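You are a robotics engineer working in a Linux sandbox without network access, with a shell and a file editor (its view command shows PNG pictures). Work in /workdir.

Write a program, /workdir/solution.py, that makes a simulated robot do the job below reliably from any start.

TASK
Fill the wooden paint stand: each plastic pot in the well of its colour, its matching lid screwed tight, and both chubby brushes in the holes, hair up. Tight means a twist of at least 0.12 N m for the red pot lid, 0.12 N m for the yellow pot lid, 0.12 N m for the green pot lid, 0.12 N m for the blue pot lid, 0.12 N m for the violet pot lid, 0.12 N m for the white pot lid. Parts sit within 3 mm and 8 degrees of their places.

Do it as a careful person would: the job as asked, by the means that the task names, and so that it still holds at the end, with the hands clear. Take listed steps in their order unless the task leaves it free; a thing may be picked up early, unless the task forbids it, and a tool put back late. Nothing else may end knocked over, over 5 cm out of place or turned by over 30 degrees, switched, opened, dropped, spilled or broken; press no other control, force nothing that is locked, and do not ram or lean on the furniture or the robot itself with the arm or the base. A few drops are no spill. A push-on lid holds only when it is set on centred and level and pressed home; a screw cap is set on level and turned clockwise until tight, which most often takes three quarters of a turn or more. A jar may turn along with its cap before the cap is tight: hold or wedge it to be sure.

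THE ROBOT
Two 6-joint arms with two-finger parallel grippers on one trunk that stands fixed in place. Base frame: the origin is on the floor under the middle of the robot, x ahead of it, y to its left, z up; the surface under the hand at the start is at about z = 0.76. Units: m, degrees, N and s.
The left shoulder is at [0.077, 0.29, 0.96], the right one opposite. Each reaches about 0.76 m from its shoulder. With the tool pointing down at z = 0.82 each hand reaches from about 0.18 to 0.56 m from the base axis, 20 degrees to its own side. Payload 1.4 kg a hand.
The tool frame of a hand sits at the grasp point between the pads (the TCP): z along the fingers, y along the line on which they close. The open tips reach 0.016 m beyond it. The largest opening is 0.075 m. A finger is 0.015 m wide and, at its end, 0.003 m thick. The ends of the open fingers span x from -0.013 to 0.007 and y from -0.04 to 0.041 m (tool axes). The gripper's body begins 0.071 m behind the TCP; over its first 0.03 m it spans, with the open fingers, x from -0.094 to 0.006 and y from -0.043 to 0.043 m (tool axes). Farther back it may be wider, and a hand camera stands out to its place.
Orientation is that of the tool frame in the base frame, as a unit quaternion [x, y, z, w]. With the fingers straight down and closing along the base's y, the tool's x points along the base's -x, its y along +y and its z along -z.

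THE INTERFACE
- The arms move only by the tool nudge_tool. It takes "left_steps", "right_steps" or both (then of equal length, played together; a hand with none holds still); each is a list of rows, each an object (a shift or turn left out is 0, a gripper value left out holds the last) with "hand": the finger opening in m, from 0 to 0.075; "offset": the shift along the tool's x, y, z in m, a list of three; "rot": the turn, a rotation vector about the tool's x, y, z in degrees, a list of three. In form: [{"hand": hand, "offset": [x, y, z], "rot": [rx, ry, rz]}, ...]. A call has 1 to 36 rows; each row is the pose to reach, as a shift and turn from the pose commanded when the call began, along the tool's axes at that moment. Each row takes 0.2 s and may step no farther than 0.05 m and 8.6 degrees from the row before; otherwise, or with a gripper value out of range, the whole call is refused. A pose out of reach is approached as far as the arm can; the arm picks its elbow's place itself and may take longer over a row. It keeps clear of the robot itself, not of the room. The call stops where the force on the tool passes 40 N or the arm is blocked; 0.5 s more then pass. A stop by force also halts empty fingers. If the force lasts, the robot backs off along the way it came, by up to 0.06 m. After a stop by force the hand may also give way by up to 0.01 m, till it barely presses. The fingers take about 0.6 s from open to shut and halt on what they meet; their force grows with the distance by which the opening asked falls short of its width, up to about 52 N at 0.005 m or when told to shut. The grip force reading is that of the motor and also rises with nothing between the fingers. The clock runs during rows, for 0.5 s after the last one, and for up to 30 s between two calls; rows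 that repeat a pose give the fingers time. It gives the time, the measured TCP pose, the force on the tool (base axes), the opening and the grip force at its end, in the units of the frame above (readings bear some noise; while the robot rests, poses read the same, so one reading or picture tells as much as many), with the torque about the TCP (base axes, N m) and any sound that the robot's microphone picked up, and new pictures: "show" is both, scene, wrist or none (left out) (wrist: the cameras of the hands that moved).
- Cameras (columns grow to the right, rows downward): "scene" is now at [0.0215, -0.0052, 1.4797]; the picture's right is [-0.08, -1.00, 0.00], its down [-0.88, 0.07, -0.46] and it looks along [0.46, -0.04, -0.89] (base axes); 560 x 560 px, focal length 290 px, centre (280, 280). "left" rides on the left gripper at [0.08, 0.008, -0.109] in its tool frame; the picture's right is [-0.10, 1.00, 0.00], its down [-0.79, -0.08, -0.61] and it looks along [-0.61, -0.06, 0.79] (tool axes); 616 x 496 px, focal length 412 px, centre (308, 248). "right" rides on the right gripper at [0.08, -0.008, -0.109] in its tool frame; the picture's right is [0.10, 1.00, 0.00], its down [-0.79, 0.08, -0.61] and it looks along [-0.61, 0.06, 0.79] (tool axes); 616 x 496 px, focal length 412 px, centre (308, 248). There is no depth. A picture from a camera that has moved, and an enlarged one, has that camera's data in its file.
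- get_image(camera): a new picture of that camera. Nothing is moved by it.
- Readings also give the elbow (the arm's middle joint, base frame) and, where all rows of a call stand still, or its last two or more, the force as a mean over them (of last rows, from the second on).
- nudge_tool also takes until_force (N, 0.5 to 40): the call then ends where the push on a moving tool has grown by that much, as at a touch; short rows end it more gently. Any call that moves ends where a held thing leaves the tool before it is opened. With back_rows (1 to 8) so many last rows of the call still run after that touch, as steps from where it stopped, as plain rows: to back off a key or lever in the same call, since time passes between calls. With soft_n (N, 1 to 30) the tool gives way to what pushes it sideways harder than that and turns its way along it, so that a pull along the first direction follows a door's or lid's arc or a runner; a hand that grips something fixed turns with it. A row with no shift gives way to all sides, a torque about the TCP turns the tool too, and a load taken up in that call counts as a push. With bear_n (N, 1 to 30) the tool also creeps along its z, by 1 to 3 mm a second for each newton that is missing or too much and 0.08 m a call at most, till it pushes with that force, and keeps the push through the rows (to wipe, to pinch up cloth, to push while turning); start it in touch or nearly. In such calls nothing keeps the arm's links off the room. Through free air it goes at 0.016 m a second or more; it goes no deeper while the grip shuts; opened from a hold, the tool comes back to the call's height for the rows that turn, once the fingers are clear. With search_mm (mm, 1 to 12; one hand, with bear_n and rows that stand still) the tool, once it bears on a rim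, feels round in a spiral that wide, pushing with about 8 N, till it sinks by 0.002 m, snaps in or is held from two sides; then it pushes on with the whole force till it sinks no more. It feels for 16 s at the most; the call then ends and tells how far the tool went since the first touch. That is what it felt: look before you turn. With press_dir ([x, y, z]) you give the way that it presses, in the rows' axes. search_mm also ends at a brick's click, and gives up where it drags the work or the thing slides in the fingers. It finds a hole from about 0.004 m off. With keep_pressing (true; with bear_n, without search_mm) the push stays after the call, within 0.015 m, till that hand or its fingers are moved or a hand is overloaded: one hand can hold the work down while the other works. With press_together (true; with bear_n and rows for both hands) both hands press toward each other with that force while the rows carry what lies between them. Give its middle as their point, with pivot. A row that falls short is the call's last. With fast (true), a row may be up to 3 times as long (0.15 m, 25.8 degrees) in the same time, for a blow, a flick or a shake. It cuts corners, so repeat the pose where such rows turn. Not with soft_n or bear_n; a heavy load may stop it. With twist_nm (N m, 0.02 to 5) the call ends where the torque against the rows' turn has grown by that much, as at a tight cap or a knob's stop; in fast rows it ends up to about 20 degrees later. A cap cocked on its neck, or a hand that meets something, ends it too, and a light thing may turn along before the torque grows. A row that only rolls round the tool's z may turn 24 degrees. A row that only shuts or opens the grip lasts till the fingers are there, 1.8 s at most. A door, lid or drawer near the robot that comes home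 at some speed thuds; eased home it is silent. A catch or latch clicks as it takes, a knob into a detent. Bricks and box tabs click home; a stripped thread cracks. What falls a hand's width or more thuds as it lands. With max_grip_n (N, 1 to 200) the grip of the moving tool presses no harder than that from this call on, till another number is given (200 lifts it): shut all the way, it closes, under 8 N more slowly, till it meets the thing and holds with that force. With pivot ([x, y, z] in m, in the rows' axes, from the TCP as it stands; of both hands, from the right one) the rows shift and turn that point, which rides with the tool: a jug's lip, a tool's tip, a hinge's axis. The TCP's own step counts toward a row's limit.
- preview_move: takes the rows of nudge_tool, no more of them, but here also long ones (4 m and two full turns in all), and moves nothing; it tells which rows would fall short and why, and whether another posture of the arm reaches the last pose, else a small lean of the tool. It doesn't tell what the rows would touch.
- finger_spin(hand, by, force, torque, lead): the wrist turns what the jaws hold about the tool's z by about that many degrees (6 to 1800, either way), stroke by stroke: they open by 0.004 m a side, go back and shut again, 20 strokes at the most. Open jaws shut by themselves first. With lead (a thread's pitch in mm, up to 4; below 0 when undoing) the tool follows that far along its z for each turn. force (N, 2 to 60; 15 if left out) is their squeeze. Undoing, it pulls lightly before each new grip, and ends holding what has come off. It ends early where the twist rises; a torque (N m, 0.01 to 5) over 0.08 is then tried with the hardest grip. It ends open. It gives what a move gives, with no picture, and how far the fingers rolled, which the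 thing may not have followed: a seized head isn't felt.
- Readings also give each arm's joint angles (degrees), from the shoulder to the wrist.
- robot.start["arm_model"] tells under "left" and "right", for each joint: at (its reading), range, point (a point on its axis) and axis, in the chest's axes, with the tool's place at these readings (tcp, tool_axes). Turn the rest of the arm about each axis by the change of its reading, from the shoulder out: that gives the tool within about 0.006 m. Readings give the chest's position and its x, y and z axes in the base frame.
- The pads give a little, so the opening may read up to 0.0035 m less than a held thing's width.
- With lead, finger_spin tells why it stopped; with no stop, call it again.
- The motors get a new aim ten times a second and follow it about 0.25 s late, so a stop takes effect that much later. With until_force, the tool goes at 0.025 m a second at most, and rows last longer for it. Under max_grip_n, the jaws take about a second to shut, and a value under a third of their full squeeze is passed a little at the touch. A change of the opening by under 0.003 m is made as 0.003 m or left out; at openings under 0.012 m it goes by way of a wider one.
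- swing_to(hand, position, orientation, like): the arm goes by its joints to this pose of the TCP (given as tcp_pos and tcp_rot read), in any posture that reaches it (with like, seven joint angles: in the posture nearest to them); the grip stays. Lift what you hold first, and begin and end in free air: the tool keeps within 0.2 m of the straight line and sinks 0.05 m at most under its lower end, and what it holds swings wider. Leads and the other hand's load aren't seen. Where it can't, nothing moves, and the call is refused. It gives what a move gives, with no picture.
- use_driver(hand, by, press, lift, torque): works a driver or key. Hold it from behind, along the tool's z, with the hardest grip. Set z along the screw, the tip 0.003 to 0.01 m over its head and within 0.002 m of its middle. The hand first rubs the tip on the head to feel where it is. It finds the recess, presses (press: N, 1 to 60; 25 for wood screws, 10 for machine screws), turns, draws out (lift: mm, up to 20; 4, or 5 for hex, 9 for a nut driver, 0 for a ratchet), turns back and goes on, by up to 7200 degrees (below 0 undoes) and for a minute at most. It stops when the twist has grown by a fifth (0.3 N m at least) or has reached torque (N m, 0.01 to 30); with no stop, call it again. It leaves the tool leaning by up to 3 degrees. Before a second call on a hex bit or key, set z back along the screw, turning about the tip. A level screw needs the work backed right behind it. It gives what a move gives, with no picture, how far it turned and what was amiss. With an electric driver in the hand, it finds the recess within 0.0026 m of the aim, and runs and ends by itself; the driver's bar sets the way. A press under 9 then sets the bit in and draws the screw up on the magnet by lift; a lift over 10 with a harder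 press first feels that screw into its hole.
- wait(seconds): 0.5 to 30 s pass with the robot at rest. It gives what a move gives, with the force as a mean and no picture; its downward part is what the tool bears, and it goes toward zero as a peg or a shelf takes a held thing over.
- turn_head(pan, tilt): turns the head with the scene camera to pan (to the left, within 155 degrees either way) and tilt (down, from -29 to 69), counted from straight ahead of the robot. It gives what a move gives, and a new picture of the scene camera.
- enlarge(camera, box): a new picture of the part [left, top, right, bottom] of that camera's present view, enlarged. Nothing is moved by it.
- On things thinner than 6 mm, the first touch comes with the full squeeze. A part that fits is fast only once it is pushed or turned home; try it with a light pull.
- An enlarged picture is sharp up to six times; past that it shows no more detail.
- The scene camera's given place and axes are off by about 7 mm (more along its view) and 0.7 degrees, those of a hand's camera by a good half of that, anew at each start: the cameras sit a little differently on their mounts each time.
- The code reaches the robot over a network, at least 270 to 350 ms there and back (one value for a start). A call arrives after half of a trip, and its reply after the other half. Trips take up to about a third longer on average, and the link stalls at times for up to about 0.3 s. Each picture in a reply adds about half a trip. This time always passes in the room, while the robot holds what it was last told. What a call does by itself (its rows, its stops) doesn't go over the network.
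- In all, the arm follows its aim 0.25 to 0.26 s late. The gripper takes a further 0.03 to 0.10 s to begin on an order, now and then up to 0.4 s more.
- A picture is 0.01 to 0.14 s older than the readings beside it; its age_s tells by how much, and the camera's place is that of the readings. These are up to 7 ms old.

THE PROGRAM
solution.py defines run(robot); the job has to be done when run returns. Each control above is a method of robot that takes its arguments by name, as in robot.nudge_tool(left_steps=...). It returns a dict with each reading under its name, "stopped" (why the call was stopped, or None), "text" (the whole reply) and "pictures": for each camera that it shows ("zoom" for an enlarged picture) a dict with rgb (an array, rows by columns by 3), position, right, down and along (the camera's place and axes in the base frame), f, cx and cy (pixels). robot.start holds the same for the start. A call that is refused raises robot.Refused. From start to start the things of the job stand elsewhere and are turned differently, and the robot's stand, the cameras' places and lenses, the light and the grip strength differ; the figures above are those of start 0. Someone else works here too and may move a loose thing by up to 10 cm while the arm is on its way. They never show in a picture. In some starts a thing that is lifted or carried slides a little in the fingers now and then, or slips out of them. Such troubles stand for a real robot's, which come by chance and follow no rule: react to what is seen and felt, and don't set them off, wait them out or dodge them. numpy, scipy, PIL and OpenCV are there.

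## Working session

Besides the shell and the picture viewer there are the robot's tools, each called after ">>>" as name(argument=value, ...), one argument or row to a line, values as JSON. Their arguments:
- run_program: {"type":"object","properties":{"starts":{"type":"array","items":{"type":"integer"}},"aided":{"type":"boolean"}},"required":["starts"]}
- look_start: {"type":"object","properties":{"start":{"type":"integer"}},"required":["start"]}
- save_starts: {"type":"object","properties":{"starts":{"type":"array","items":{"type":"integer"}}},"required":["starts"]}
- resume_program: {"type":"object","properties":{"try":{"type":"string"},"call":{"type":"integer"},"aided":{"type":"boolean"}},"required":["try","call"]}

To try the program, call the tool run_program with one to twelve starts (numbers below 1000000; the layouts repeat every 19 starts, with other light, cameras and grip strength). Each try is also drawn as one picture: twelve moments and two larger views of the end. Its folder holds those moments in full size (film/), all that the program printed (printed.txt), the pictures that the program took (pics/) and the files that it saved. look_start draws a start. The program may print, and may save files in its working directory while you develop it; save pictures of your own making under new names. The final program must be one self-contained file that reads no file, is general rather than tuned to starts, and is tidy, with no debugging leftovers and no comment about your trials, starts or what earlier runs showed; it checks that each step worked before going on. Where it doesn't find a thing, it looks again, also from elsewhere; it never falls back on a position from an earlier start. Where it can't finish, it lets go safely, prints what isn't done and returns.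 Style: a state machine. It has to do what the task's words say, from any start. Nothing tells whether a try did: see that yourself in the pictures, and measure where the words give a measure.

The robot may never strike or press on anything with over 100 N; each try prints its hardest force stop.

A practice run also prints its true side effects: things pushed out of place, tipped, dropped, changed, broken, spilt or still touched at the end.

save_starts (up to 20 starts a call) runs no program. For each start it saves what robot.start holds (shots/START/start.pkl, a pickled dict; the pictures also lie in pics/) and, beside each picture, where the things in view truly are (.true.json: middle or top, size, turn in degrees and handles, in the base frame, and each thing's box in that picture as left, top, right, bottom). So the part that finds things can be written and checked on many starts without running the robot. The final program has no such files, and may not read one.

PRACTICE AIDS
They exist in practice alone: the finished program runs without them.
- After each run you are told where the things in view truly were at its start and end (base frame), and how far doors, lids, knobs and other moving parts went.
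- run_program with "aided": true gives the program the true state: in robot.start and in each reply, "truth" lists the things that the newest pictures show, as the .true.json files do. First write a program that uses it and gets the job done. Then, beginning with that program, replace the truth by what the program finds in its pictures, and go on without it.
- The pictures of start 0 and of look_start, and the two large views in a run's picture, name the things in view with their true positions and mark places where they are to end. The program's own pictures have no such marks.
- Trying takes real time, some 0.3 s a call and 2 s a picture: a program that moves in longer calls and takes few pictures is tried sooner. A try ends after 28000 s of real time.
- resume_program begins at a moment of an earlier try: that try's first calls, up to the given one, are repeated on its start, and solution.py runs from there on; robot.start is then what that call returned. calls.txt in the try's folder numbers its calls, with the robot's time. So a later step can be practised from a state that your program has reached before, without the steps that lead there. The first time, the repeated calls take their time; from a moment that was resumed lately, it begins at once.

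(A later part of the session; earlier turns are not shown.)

View /workdir/v/a.png

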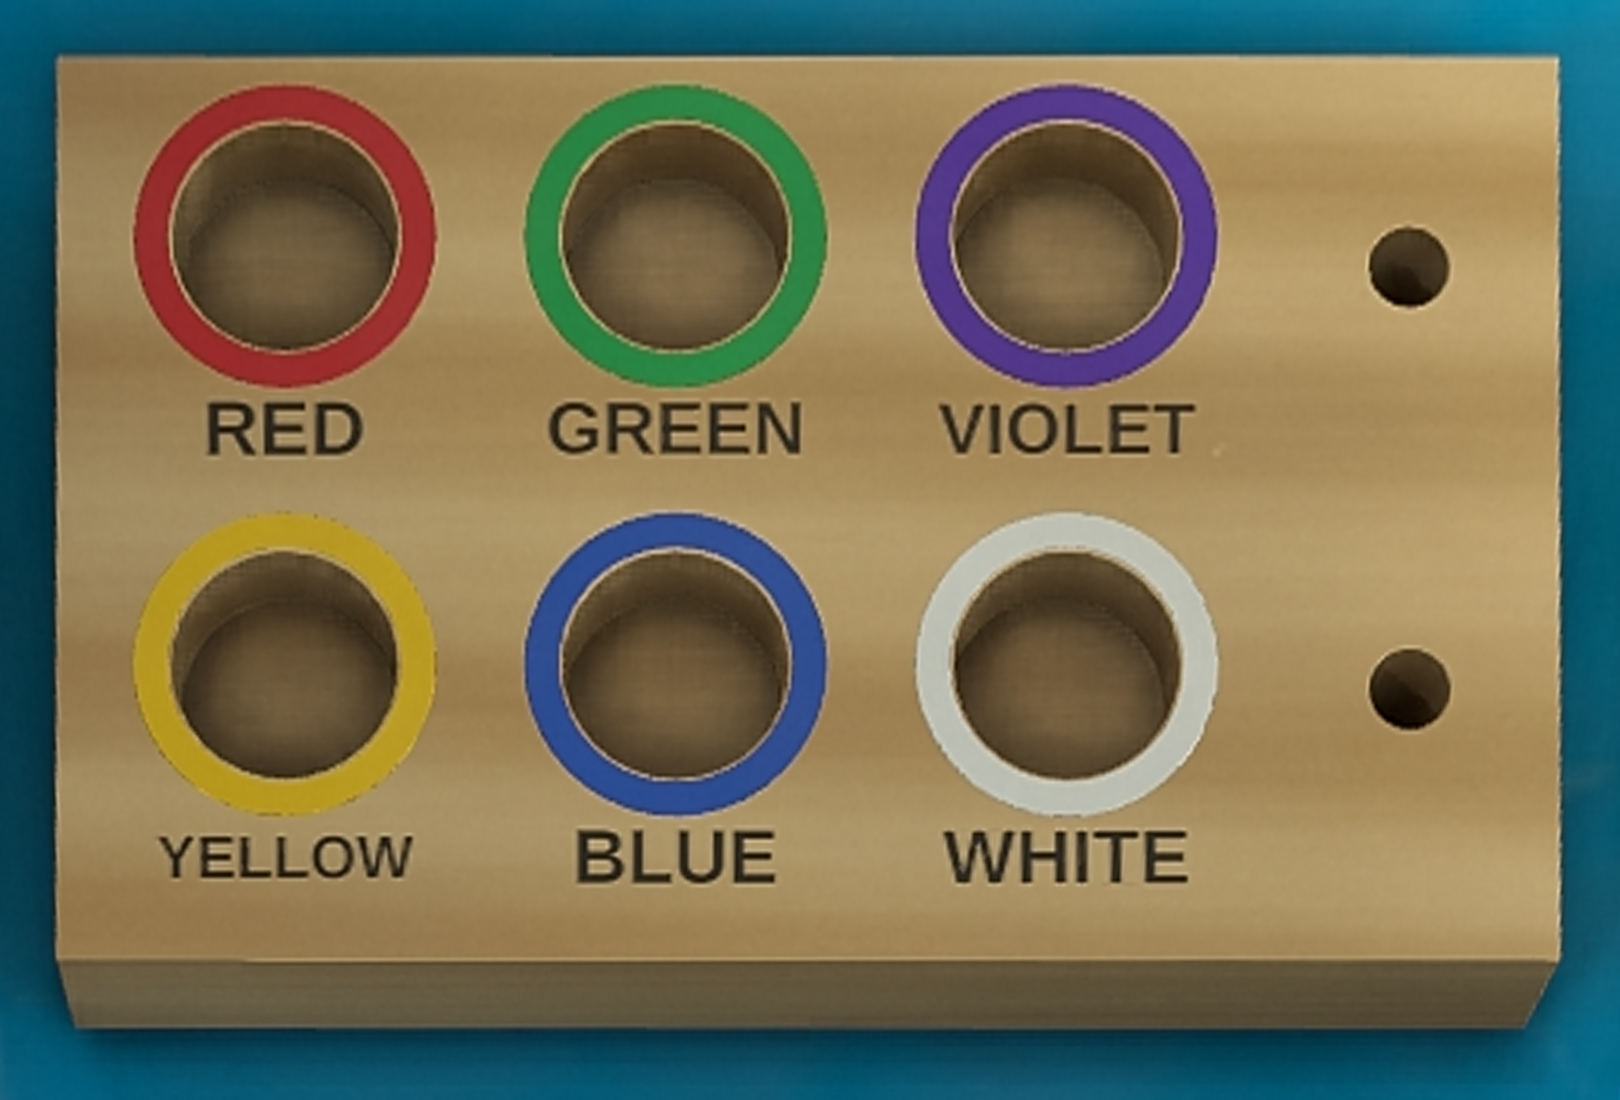

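```bash
cd /workdir; cat > kin.py <<'EOF'
import numpy as np
from scipy.spatial.transform import Rotation as Rot
def rv(v): return Rot.from_rotvec(v).as_matrix()
def pose(R,p):
    T=np.eye(4); T[:3,:3]=R; T[:3,3]=p; return T
class Kin:
    def __init__(s,start,side):
        m=start['arm_model'][side]; idx=[0,1,3,4,5,6]
        s.at=np.radians(np.array(m['at'])[idx]); s.rng=np.radians(np.array(m['range'])[idx])
        s.pt=np.array(m['point'])[idx]+[0,0,0.96]; a=np.array(m['axis'])[idx]; s.ax=a/np.linalg.norm(a,axis=1)[:,None]
        s.T0=pose(Rot.from_matrix(np.array(m['tool_axes']).T).as_matrix(),np.array(m['tcp'])+[0,0,0.96])
    def fk(s,q,jac=False):
        T=np.eye(4); A=[];P=[]
        for i in range(6):
            A.append(T[:3,:3]@s.ax[i]); P.append(T[:3,:3]@s.pt[i]+T[:3,3])
            R=rv(s.ax[i]*(q[i]-s.at[i])); T=T@pose(R,s.pt[i]-R@s.pt[i])
        T=T@s.T0
        if not jac: return T
        A=np.array(A);P=np.array(P)
        return T,np.vstack([np.cross(A,T[:3,3]-P).T,A.T]),P
    def ik(s,T,q0=None):
        q=s.at.copy() if q0 is None else q0.copy()
        for it in range(60):
            Tq,J,_=s.fk(q,True)
            e=np.r_[T[:3,3]-Tq[:3,3],Rot.from_matrix(T[:3,:3]@Tq[:3,:3].T).as_rotvec()]
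            if np.abs(e).max()<1e-5: return q
            W=np.array([1,1,1,.25,.25,.25]); J=J*W[:,None]; e=e*W
            dq=np.linalg.solve(J.T@J+1e-5*np.eye(6),J.T@e); dq*=min(1,.4/np.abs(dq).max())
            q=np.clip(q+dq,s.rng[:,0],s.rng[:,1])
        return None
def tcp(r,side): return pose(Rot.from_quat(r[side+'_tcp_rot']).as_matrix(),r[side+'_tcp_pos'])
def joints(r,side): return np.radians(np.array(r[side+'_joint angles'])[[0,1,3,4,5,6]])
EOF
python3 -c "
from kin import *
import pickle
np.set_printoptions(precision=4,suppress=True,linewidth=150)
st=pickle.load(open('shots/0/start.pkl','rb')); log=pickle.load(open('runs/003_start0/log.pkl','rb'))
for side in ['left','right']:
    k=Kin(st,side)
    for tag,r in log:
        if side+'_tcp_pos' not in r: continue
        T=k.fk(joints(r,side)); M=tcp(r,side); print(side,tag,(T[:3,3]-M[:3,3])*1000,np.degrees(Rot.from_matrix(T[:3,:3]@M[:3,:3].T).as_rotvec()))
print(log[4][1].keys(), log[7][1].keys(), log[9][1].keys())
for s in range(19):
    st=pickle.load(open(f'shots/{s}/start.pkl','rb'))
    for side in ['left','right']:
        p=st['pictures'][side]; C=pose(np.array([p['right'],p['down'],p['along']]).T,p['position']); X=np.linalg.inv(tcp(st,side))@C
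        print(s,side,X[:3,3],X[:3,2],X[:3,0])
"
```

```text
left swingL [-0.0452  0.2229  0.3055] [ 0.1146 -0.1019  0.0166]
left swingR [0.1325 0.3267 0.4589] [ 0.0195 -0.1402  0.0157]
left head [0.2325 0.2267 0.4589] [ 0.0195 -0.1402  0.0157]
left swingL [-0.1558  0.3595  0.0011] [-0.0427 -0.0263 -0.015 ]
left nudge [-0.0529 -0.1577  0.2152] [-0.0909 -0.1074 -0.0835]
left swingL [-0.1477 -0.0448 -0.2278] [ 0.0111  0.0397 -0.1131]
left nudge [-0.0397 -0.0114 -0.1915] [-0.0316 -0.0634  0.0012]
left swingR [-0.4453 -0.2177 -0.2168] [-0.057   0.0333  0.0012]
right swingL [ 0.3752 -0.0638  0.4745] [-0.052  -0.0231 -0.0841]
right swingR [ 0.19   -0.1585  0.427 ] [-0.1688  0.0151  0.1304]
right head [0.288  0.0298 0.3706] [-0.0966 -0.054   0.0303]
right swingL [0.1002 0.0102 0.2154] [-0.0237 -0.1223 -0.0698]
right nudge [ 0.0002 -0.0898  0.2154] [-0.0237 -0.1223 -0.0698]
right swingL [0.2002 0.1102 0.2154] [-0.0237 -0.1223 -0.0698]
right nudge [-0.0998 -0.0898  0.1154] [-0.0237 -0.1223 -0.0698]
right swingR [ 0.0755 -0.2083 -0.2155] [ 0.0376 -0.0271 -0.1573]
dict_keys(['stopped', 'text', '3.73 times; it has an f, cx and cy of its own', 'truth', 'pictures']) dict_keys(['stopped', 'text', 'taken', 'truth', 'pictures']) dict_keys(['stopped', 'text', 'time', 'left_tcp_pos', 'left_tcp_rot', 'left_force', 'left_moment', 'left_grip_width', 'left_gripper_force', 'left_joint angles', 'left_elbow', 'left hand out of reach, approached as far as the arm can', 'right_tcp_pos', 'right_tcp_rot', 'right_force', 'right_moment', 'right_grip_width', 'right_gripper_force', 'right_joint angles', 'right_elbow', "left joints allow a turn about the tool's z of", 'chest position', 'chest axes', 'head pan, tilt', 'truth', 'pictures'])
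0 left [ 0.0799  0.0075 -0.1102] [-0.6073 -0.0597  0.7921] [-0.0975  0.9952  0.0004]
0 right [ 0.0799 -0.008  -0.1094] [-0.6064  0.0591  0.793 ] [0.0978 0.9952 0.0006]
1 left [ 0.0798  0.008  -0.1102] [-0.6096 -0.0612  0.7904] [-0.0975  0.9952  0.002 ]
1 right [ 0.08   -0.0078 -0.1092] [-0.61    0.0574  0.7903] [0.0971 0.9953 0.0026]
2 left [ 0.0793  0.0079 -0.1091] [-0.609  -0.0596  0.791 ] [-0.0978  0.9953 -0.0005]
2 right [ 0.08   -0.0078 -0.1091] [-0.6076  0.0605  0.792 ] [ 0.0972  0.9952 -0.0015]
3 left [ 0.0802  0.0078 -0.1106] [-0.6104 -0.0607  0.7897] [-0.0978  0.9952  0.0009]
3 right [ 0.08   -0.0079 -0.1091] [-0.61    0.0588  0.7902] [0.0964 0.9953 0.0005]
4 left [ 0.0801  0.0075 -0.1104] [-0.6084 -0.0599  0.7914] [-0.0991  0.995  -0.0009]
4 right [ 0.0798 -0.0079 -0.1093] [-0.6073  0.0597  0.7922] [ 0.0963  0.9954 -0.0013]
5 left [ 0.0804  0.008  -0.1102] [-0.6069 -0.0583  0.7927] [-0.0974  0.9953 -0.0014]
5 right [ 0.0803 -0.0078 -0.1089] [-0.6084  0.0603  0.7914] [ 0.0974  0.9952 -0.001 ]
6 left [ 0.08    0.0079 -0.1096] [-0.6086 -0.0576  0.7915] [-0.098   0.9952 -0.0029]
6 right [ 0.0798 -0.0077 -0.1093] [-0.6087  0.0605  0.7911] [ 0.0969  0.9952 -0.0014]
7 left [ 0.0799  0.0073 -0.11  ] [-0.6086 -0.0578  0.7913] [-0.0953  0.9954 -0.0007]
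7 right [ 0.0801 -0.008  -0.1089] [-0.6095  0.0598  0.7905] [0.0978 0.9953 0.    ]
8 left [ 0.0799  0.0077 -0.1101] [-0.6091 -0.0581  0.7909] [-0.0945  0.9955  0.0004]
8 right [ 0.0802 -0.0079 -0.1092] [-0.6091  0.0607  0.7907] [ 0.0993  0.9951 -0.    ]
9 left [ 0.0798  0.0079 -0.1103] [-0.6096 -0.0599  0.7905] [-0.0978  0.9952  0.    ]
9 right [ 0.08   -0.0079 -0.109 ] [-0.6109  0.06    0.7895] [ 0.0974  0.9952 -0.0003]
10 left [ 0.0804  0.0079 -0.1101] [-0.6107 -0.0591  0.7897] [-0.0972  0.9953 -0.0008]
10 right [ 0.0804 -0.0077 -0.109 ] [-0.6091  0.0599  0.7908] [ 0.0974  0.9952 -0.0004]
11 left [ 0.0801  0.0081 -0.1103] [-0.6106 -0.0609  0.7895] [-0.0983  0.9952  0.0007]
11 right [ 0.08   -0.0078 -0.1093] [-0.6101  0.0604  0.7901] [ 0.0971  0.9953 -0.001 ]
12 left [ 0.0798  0.0078 -0.1101] [-0.6095 -0.061   0.7905] [-0.0971  0.9952  0.0018]
12 right [ 0.08   -0.008  -0.1093] [-0.6089  0.0589  0.7911] [0.098  0.9953 0.0013]
13 left [ 0.0799  0.0084 -0.1104] [-0.6094 -0.062   0.7904] [-0.1018  0.9949 -0.0004]
13 right [ 0.0802 -0.0079 -0.109 ] [-0.6093  0.059   0.7908] [ 0.0953  0.9954 -0.0007]
14 left [ 0.0796  0.008  -0.1104] [-0.6088 -0.0566  0.7913] [-0.095   0.9955 -0.0018]
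14 right [ 0.0801 -0.0077 -0.1089] [-0.6098  0.0608  0.7903] [ 0.0988  0.995  -0.0003]
15 left [ 0.0803  0.0081 -0.1104] [-0.6086 -0.0589  0.7913] [-0.0966  0.9954 -0.0002]
15 right [ 0.0803 -0.0077 -0.1092] [-0.6091  0.0592  0.7908] [0.0971 0.9953 0.0003]
16 left [ 0.0798  0.008  -0.11  ] [-0.6097 -0.0597  0.7904] [-0.0977  0.9953 -0.0001]
16 right [ 0.0801 -0.0078 -0.1091] [-0.6089  0.0585  0.7912] [ 0.0955  0.9954 -0.0001]
17 left [ 0.0801  0.0077 -0.1105] [-0.6079 -0.0591  0.7918] [-0.0972  0.9953 -0.0003]
17 right [ 0.0804 -0.0079 -0.1094] [-0.6072  0.0598  0.7924] [ 0.0976  0.9952 -0.0003]
18 left [ 0.0802  0.0076 -0.11  ] [-0.6103 -0.0601  0.7899] [-0.0972  0.9953  0.0006]
18 right [ 0.0803 -0.0077 -0.109 ] [-0.6107  0.059   0.7897] [0.0966 0.9953 0.0004]
```

```bash
cd /workdir; cat > build.sh <<'EOF'
#!/bin/bash
# usage: build.sh files...  -> solution.py
cat "$@" | grep -v "^from kin import\|^from lib import\|^from vis import" > solution.py
EOF
chmod +x build.sh
cat > lib.py <<'EOF'
from kin import *
import pickle,time
DOWN=np.diag([-1.,1,-1])
BASE={'left':np.array([.06,.3]),'right':np.array([.06,-.3])}
def orient(yaw=0,lean=0,lean_dir=0):
    a=np.radians(lean_dir)
    return rv(np.radians(lean)*np.array([np.sin(a),-np.cos(a),0]))@rv([0,0,np.radians(yaw)])@DOWN
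LOG=[]
class Arm:
    def __init__(s,robot,side):
        s.robot=robot; s.side=side; s.kin=Kin(robot.start,side); s.last=robot.start; s.cmd=tcp(robot.start,side)
    @property
    def T(s): return tcp(s.last,s.side)
    def note(s,tag,r):
        if s.side+'_tcp_pos' in r: s.last=r
        LOG.append((tag,s.side,s.cmd.copy(),s.last,r)); return r
    def swing(s,T,tag='swing'):
        r=s.robot.swing_to(hand=s.side,position=T[:3,3].tolist(),orientation=Rot.from_matrix(T[:3,:3]).as_quat().tolist()); s.cmd=T.copy(); return s.note(tag,r)
    def move(s,T,tag='move',step=0.03,hold=1,hand=None,**kw):
        D=np.linalg.inv(s.cmd)@T; v=np.degrees(Rot.from_matrix(D[:3,:3]).as_rotvec())
        n=max(1,int(np.ceil(max(np.linalg.norm(D[:3,3])/step,np.linalg.norm(v)/8))))
        rows=[{'offset':(D[:3,3]*min(1,i/n)).tolist(),'rot':(v*min(1,i/n)).tolist()} for i in range(1,n+1+hold)]
        if hand is not None: rows[0]['hand']=hand
        r=s.robot.nudge_tool(**{s.side+'_steps':rows},**kw); s.cmd=T.copy(); return s.note(tag,r)
    def grip(s,w,**kw):
        return s.note('grip',s.robot.nudge_tool(**{s.side+'_steps':[{'hand':w},{'hand':w}]},**kw))
    def look(s,tag='look'): return s.note(tag,s.robot.get_image(camera=s.side))
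def save(): pickle.dump(LOG,open('log.pkl','wb'))
EOF
cat > exp.py <<'EOF'
from lib import *
def run(robot):
    A={s:Arm(robot,s) for s in ('left','right')}
    st=[t for t in robot.start['truth'] if t['name']=='paint stand'][0]['centre']
    park={'left':pose(DOWN,[.25,.52,1.0]),'right':pose(DOWN,[.25,-.52,1.0])}
    for s in A: A[s].swing(park[s])
    A['left'].note('head',robot.turn_head(pan=0,tilt=60))
    rng=np.random.default_rng(1)
    for s,a in A.items():
        a.swing(pose(DOWN,[.3,.15 if s=='left' else -.15,.95]))
        n=0
        while n<22:
            yaw=rng.uniform(-100,100); lean=rng.uniform(0,40); ld=rng.uniform(-180,180)
            R=orient(yaw,lean,ld)
            p=np.array([st[0],st[1],0])+[rng.uniform(-.12,.08),rng.uniform(-.15,.15),rng.uniform(.87,.98)]
            T=pose(R,p)
            cam=T@[.08,0,-.109,1]; look=R@np.array([-.35,0,.94])
            hit=cam[:3]+look*(.788-cam[2])/look[2]
            if np.hypot(hit[0]-st[0],hit[1]-st[1]-.02)>.05 or look[2]>-.7 or cam[2]<.92: continue
            q=a.kin.ik(T)
            if q is None or (np.minimum(q-a.kin.rng[:,0],a.kin.rng[:,1]-q)<.1).any(): continue
            a.move(T,hold=2); a.look('cal'); n+=1
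            if n in (5,):
                for d in ([.02,0,0],[-.02,0,0],[0,.02,0],[0,-.02,0],[0,0,.02],[0,0,-.02]):
                    a.move(pose(R,p+d)); a.move(T); a.look('back')
                for k in range(1,6):
                    a.move(pose(R,p+[0,.001*k,0]),hold=0); a.look('small')
        a.swing(park[s])
    save()
EOF
./build.sh kin.py lib.py exp.py
```

```text
(no output)
```

>>> run_program(
  starts=[0,3],
  aided=true,
)

```text
start 0: the program ran to its end; ended at 207 s after 151 calls; force stops 0; side effects: none; picture: runs/004_start0/film.png
truly, at the start (base frame, m): red paint pot middle [0.444, 0.357, 0.787], turned 78.0 degrees; yellow paint pot middle [0.299, 0.411, 0.778], turned -172.0 degrees; green paint pot middle [0.281, 0.196, 0.783], turned -61.0 degrees; blue paint pot middle [0.451, 0.202, 0.787], turned 30.0 degrees; violet paint pot middle [0.378, 0.202, 0.787], turned 129.0 degrees; white paint pot middle [0.381, 0.393, 0.783], turned 105.0 degrees; chubby paintbrush middle [0.386, 0.127, 0.784], turned -90.0 degrees; chubby paintbrush middle [0.383, -0.238, 0.784], turned -89.0 degrees; red pot lid middle [0.472, -0.318, 0.774], turned -3.0 degrees; yellow pot lid middle [0.413, -0.477, 0.774], turned -79.0 degrees; green pot lid middle [0.392, -0.396, 0.774], turned -107.0 degrees; blue pot lid middle [0.414, -0.3, 0.774], turned -133.0 degrees; violet pot lid middle [0.482, -0.417, 0.772], turned 2.0 degrees; white pot lid middle [0.295, -0.483, 0.771], turned 77.0 degrees; paint pot board middle [0.385, 0.24, 0.771], turned -90.0 degrees; paint stand middle [0.415, -0.05, 0.774], turned -90.0 degrees
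truly, at the end (base frame, m): red paint pot middle [0.444, 0.357, 0.787], turned 78.0 degrees; yellow paint pot middle [0.299, 0.411, 0.778], turned -172.0 degrees; green paint pot middle [0.281, 0.196, 0.783], turned -61.0 degrees; blue paint pot middle [0.451, 0.202, 0.787], turned 30.0 degrees; violet paint pot middle [0.378, 0.202, 0.787], turned 129.0 degrees; white paint pot middle [0.381, 0.393, 0.783], turned 105.0 degrees; chubby paintbrush middle [0.386, 0.127, 0.784], turned -90.0 degrees; chubby paintbrush middle [0.383, -0.238, 0.784], turned -89.0 degrees; red pot lid middle [0.472, -0.318, 0.774], turned -3.0 degrees; yellow pot lid middle [0.413, -0.477, 0.774], turned -79.0 degrees; green pot lid middle [0.392, -0.396, 0.774], turned -107.0 degrees; blue pot lid middle [0.414, -0.3, 0.774], turned -133.0 degrees; violet pot lid middle [0.482, -0.417, 0.772], turned 2.0 degrees; white pot lid middle [0.295, -0.483, 0.771], turned 77.0 degrees; lid board middle [0.384, -0.349, 0.771], turned -89.0 degrees; paint pot board middle [0.385, 0.24, 0.771], turned -90.0 degrees

start 3: the program ran to its end; ended at 221 s after 151 calls; force stops 0; side effects: none; picture: runs/004_start3/film.png
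truly, at the start (base frame, m): red paint pot middle [0.49, 0.423, 0.783], turned 170.0 degrees; yellow paint pot middle [0.281, 0.308, 0.783], turned 76.0 degrees; green paint pot middle [0.303, 0.464, 0.787], turned -165.0 degrees; blue paint pot middle [0.441, 0.285, 0.787], turned 115.0 degrees; violet paint pot middle [0.395, 0.361, 0.787], turned 4.0 degrees; white paint pot middle [0.484, 0.503, 0.783], turned -86.0 degrees; chubby paintbrush middle [0.385, 0.237, 0.784], turned -90.0 degrees; chubby paintbrush middle [0.379, -0.13, 0.784], turned -87.0 degrees; red pot lid middle [0.357, -0.264, 0.774], turned -80.0 degrees; yellow pot lid middle [0.411, -0.204, 0.774], turned 110.0 degrees; green pot lid middle [0.428, -0.267, 0.774], turned -87.0 degrees; blue pot lid middle [0.288, -0.258, 0.772], turned 32.0 degrees; violet pot lid middle [0.479, -0.179, 0.772], turned 168.0 degrees; white pot lid middle [0.368, -0.325, 0.774], turned -164.0 degrees; paint pot board middle [0.385, 0.35, 0.771], turned -90.0 degrees; paint stand middle [0.415, 0.05, 0.774], turned -90.0 degrees
truly, at the end (base frame, m): red paint pot middle [0.49, 0.423, 0.783], turned 170.0 degrees; yellow paint pot middle [0.281, 0.308, 0.783], turned 76.0 degrees; green paint pot middle [0.303, 0.464, 0.787], turned -165.0 degrees; blue paint pot middle [0.441, 0.285, 0.787], turned 115.0 degrees; violet paint pot middle [0.395, 0.361, 0.787], turned 4.0 degrees; white paint pot middle [0.484, 0.503, 0.783], turned -86.0 degrees; chubby paintbrush middle [0.385, 0.237, 0.784], turned -90.0 degrees; chubby paintbrush middle [0.379, -0.13, 0.784], turned -87.0 degrees; red pot lid middle [0.357, -0.264, 0.774], turned -80.0 degrees; yellow pot lid middle [0.411, -0.204, 0.774],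 turned 110.0 degrees; green pot lid middle [0.428, -0.267, 0.774], turned -87.0 degrees; blue pot lid middle [0.288, -0.258, 0.772], turned 32.0 degrees; violet pot lid middle [0.479, -0.179, 0.772], turned 168.0 degrees; white pot lid middle [0.368, -0.325, 0.774], turned -164.0 degrees; paint pot board middle [0.385, 0.35, 0.771], turned -90.0 degrees; sponge middle [0.58, -0.51, 0.776]
```

```bash
cd /workdir; cat > m2.py <<'EOF'
import cv2,numpy as np,json,pickle
import matplotlib; matplotlib.use('Agg'); import matplotlib.pyplot as plt
fig,ax=plt.subplots(1,2,figsize=(18,8))
H=[]
for s in range(19):
    d=pickle.load(open(f'shots/{s}/start.pkl','rb'))
    for c in ['left','right']:
        im=cv2.GaussianBlur(d['pictures'][c]['rgb'],(0,0),1).astype(np.float32)/255
        h=cv2.cvtColor(im,cv2.COLOR_RGB2HSV).reshape(-1,3); H.append(h[::3])
H=np.vstack(H); H=H[H[:,2]>.12]
from matplotlib.colors import LogNorm
ax[0].hist2d(H[:,0],H[:,1],bins=(180,100),norm=LogNorm()); ax[0].grid()
m=H[:,1]<.25
ax[1].hist2d(H[m,2],H[m,1],bins=(100,50),norm=LogNorm())
plt.tight_layout(); plt.savefig('v/a.png',dpi=80)
EOF
python3 m2.py
```

```text
Traceback (most recent call last):
  File "/workdir/m2.py", line 2, in <module>
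    import matplotlib; matplotlib.use('Agg'); import matplotlib.pyplot as plt
    ^^^^^^^^^^^^^^^^^
ModuleNotFoundError: No module named 'matplotlib'
```

```bash
cd /workdir; cat > m2.py <<'EOF'
import cv2,numpy as np,json,pickle
H=[]
for s in range(19):
    d=pickle.load(open(f'shots/{s}/start.pkl','rb'))
    o=[]
    for c in ['left','right','scene']:
        im=cv2.GaussianBlur(d['pictures'][c]['rgb'],(0,0),1).astype(np.float32)/255
        h=cv2.cvtColor(im,cv2.COLOR_RGB2HSV).reshape(-1,3); H.append(h)
        t=(h[:,0]>185)&(h[:,0]<208)&(h[:,1]>.7); w=(h[:,0]>25)&(h[:,0]<50)&(h[:,1]>.25)&(h[:,1]<.6)&(h[:,2]>.3)
        raw=d['pictures'][c]['rgb'].astype(np.float32); n=(raw-cv2.GaussianBlur(raw,(0,0),2)).reshape(-1,3)[t]
        o.append('%s %s n%.1f'%((np.median(im.reshape(-1,3)[t],0)*255).round(),(np.median(im.reshape(-1,3)[w],0)*255).round(),1.48*np.median(np.abs(n[:,1]))))
    print(s,' | '.join(o))
H=np.vstack(H); H=H[H[:,2]>.15]
h=np.histogram2d(H[:,1],H[:,0],bins=(100,360),range=((0,1),(0,360)))[0]
im=cv2.applyColorMap((np.log1p(h)/np.log1p(h.max())*255).astype(np.uint8),cv2.COLORMAP_TURBO)
im=cv2.resize(im,(1440,500),interpolation=0)
for x in range(0,360,20): cv2.line(im,(x*4,0),(x*4,500),(200,200,200)); cv2.putText(im,str(x),(x*4+2,12),0,.4,(255,255,255))
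for y in range(0,100,20): cv2.line(im,(0,y*5),(1440,y*5),(200,200,200))
cv2.imwrite('v/a.png',im)
EOF
python3 m2.py
```

```text
0 [ 12. 120. 161.] [165. 147. 106.] n2.7 | [ 11. 110. 150.] [176. 155. 110.] n2.0 | [ 10. 102. 135.] [134. 116.  81.] n1.6
1 [ 19. 163. 218.] [184. 159. 114.] n1.1 | [ 16. 136. 183.] [171. 149. 111.] n2.6 | [ 14. 112. 154.] [132. 113.  84.] n3.2
2 [ 14. 115. 156.] [164. 140. 101.] n1.8 | [ 15. 127. 172.] [185. 159. 115.] n1.0 | [ 10.  88. 123.] [112.  93.  71.] n2.1
3 [ 17. 138. 178.] [193. 170. 122.] n1.5 | [ 16. 139. 186.] [196. 174. 127.] n1.6 | [ 14. 111. 145.] [149. 126.  90.] n2.0
4 [ 18. 147. 195.] [184. 157. 114.] n1.0 | [ 18. 136. 179.] [160. 129.  92.] n1.1 | [ 15. 117. 158.] [128. 105.  81.] n1.9
5 [ 12. 114. 152.] [165. 143. 102.] n1.4 | [ 13. 114. 151.] [170. 146. 102.] n1.5 | [ 14. 122. 166.] [157. 135.  98.] n3.0
6 [ 20. 148. 191.] [160. 126.  86.] n1.0 | [ 22. 154. 199.] [157. 125.  83.] n2.4 | [ 15. 111. 146.] [124. 101.  73.] n3.3
7 [ 15. 135. 183.] [183. 164. 121.] n2.4 | [ 14. 127. 169.] [196. 170. 122.] n1.2 | [ 13. 107. 144.] [143. 121.  87.] n2.6
8 [ 16. 139. 191.] [180. 159. 120.] n2.5 | [ 24. 164. 215.] [224. 194. 146.] n1.8 | [ 14. 124. 166.] [142. 123.  92.] n2.5
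9 [ 12. 119. 159.] [138. 119.  83.] n1.2 | [ 17. 143. 186.] [180. 162. 114.] n2.6 | [ 13. 107. 141.] [128. 106.  78.] n2.0
10 [ 11. 116. 153.] [141. 116.  80.] n1.5 | [ 12. 117. 159.] [159. 138.  99.] n1.5 | [ 10.  99. 138.] [119. 107.  80.] n3.4
11 [ 18. 148. 192.] [194. 168. 120.] n1.7 | [ 14. 121. 160.] [195. 168. 119.] n1.4 | [ 11. 104. 139.] [146. 129.  92.] n2.8
12 [ 10. 107. 148.] [133. 119.  87.] n1.2 | [ 17. 137. 182.] [171. 151. 111.] n2.4 | [ 11.  97. 133.] [115.  98.  73.] n1.5
13 [ 20. 128. 154.] [182. 129.  86.] n1.2 | [ 13. 118. 157.] [158. 134.  95.] n2.5 | [ 10.  94. 126.] [111.  92.  67.] n1.8
14 [ 12. 124. 170.] [161. 144. 105.] n0.9 | [  8.  96. 131.] [151. 130.  92.] n2.5 | [ 12. 101. 137.] [127. 109.  80.] n2.7
15 [ 15. 124. 163.] [176. 151. 106.] n2.1 | [ 11. 101. 134.] [157. 132.  92.] n0.9 | [ 11.  92. 121.] [128. 106.  74.] n2.1
16 [ 19. 151. 202.] [174. 144. 104.] n1.7 | [ 22. 156. 203.] [193. 175. 131.] n2.0 | [ 15. 117. 155.] [135. 114.  85.] n2.5
17 [ 15. 135. 183.] [183. 160. 119.] n1.1 | [ 13. 123. 172.] [177. 152. 113.] n1.1 | [ 11. 100. 140.] [131. 111.  82.] n2.2
18 [ 16. 139. 183.] [156. 134.  94.] n1.5 | [ 14. 125. 164.] [157. 136.  98.] n2.8 | [ 12. 100. 134.] [115.  98.  72.] n3.1
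```

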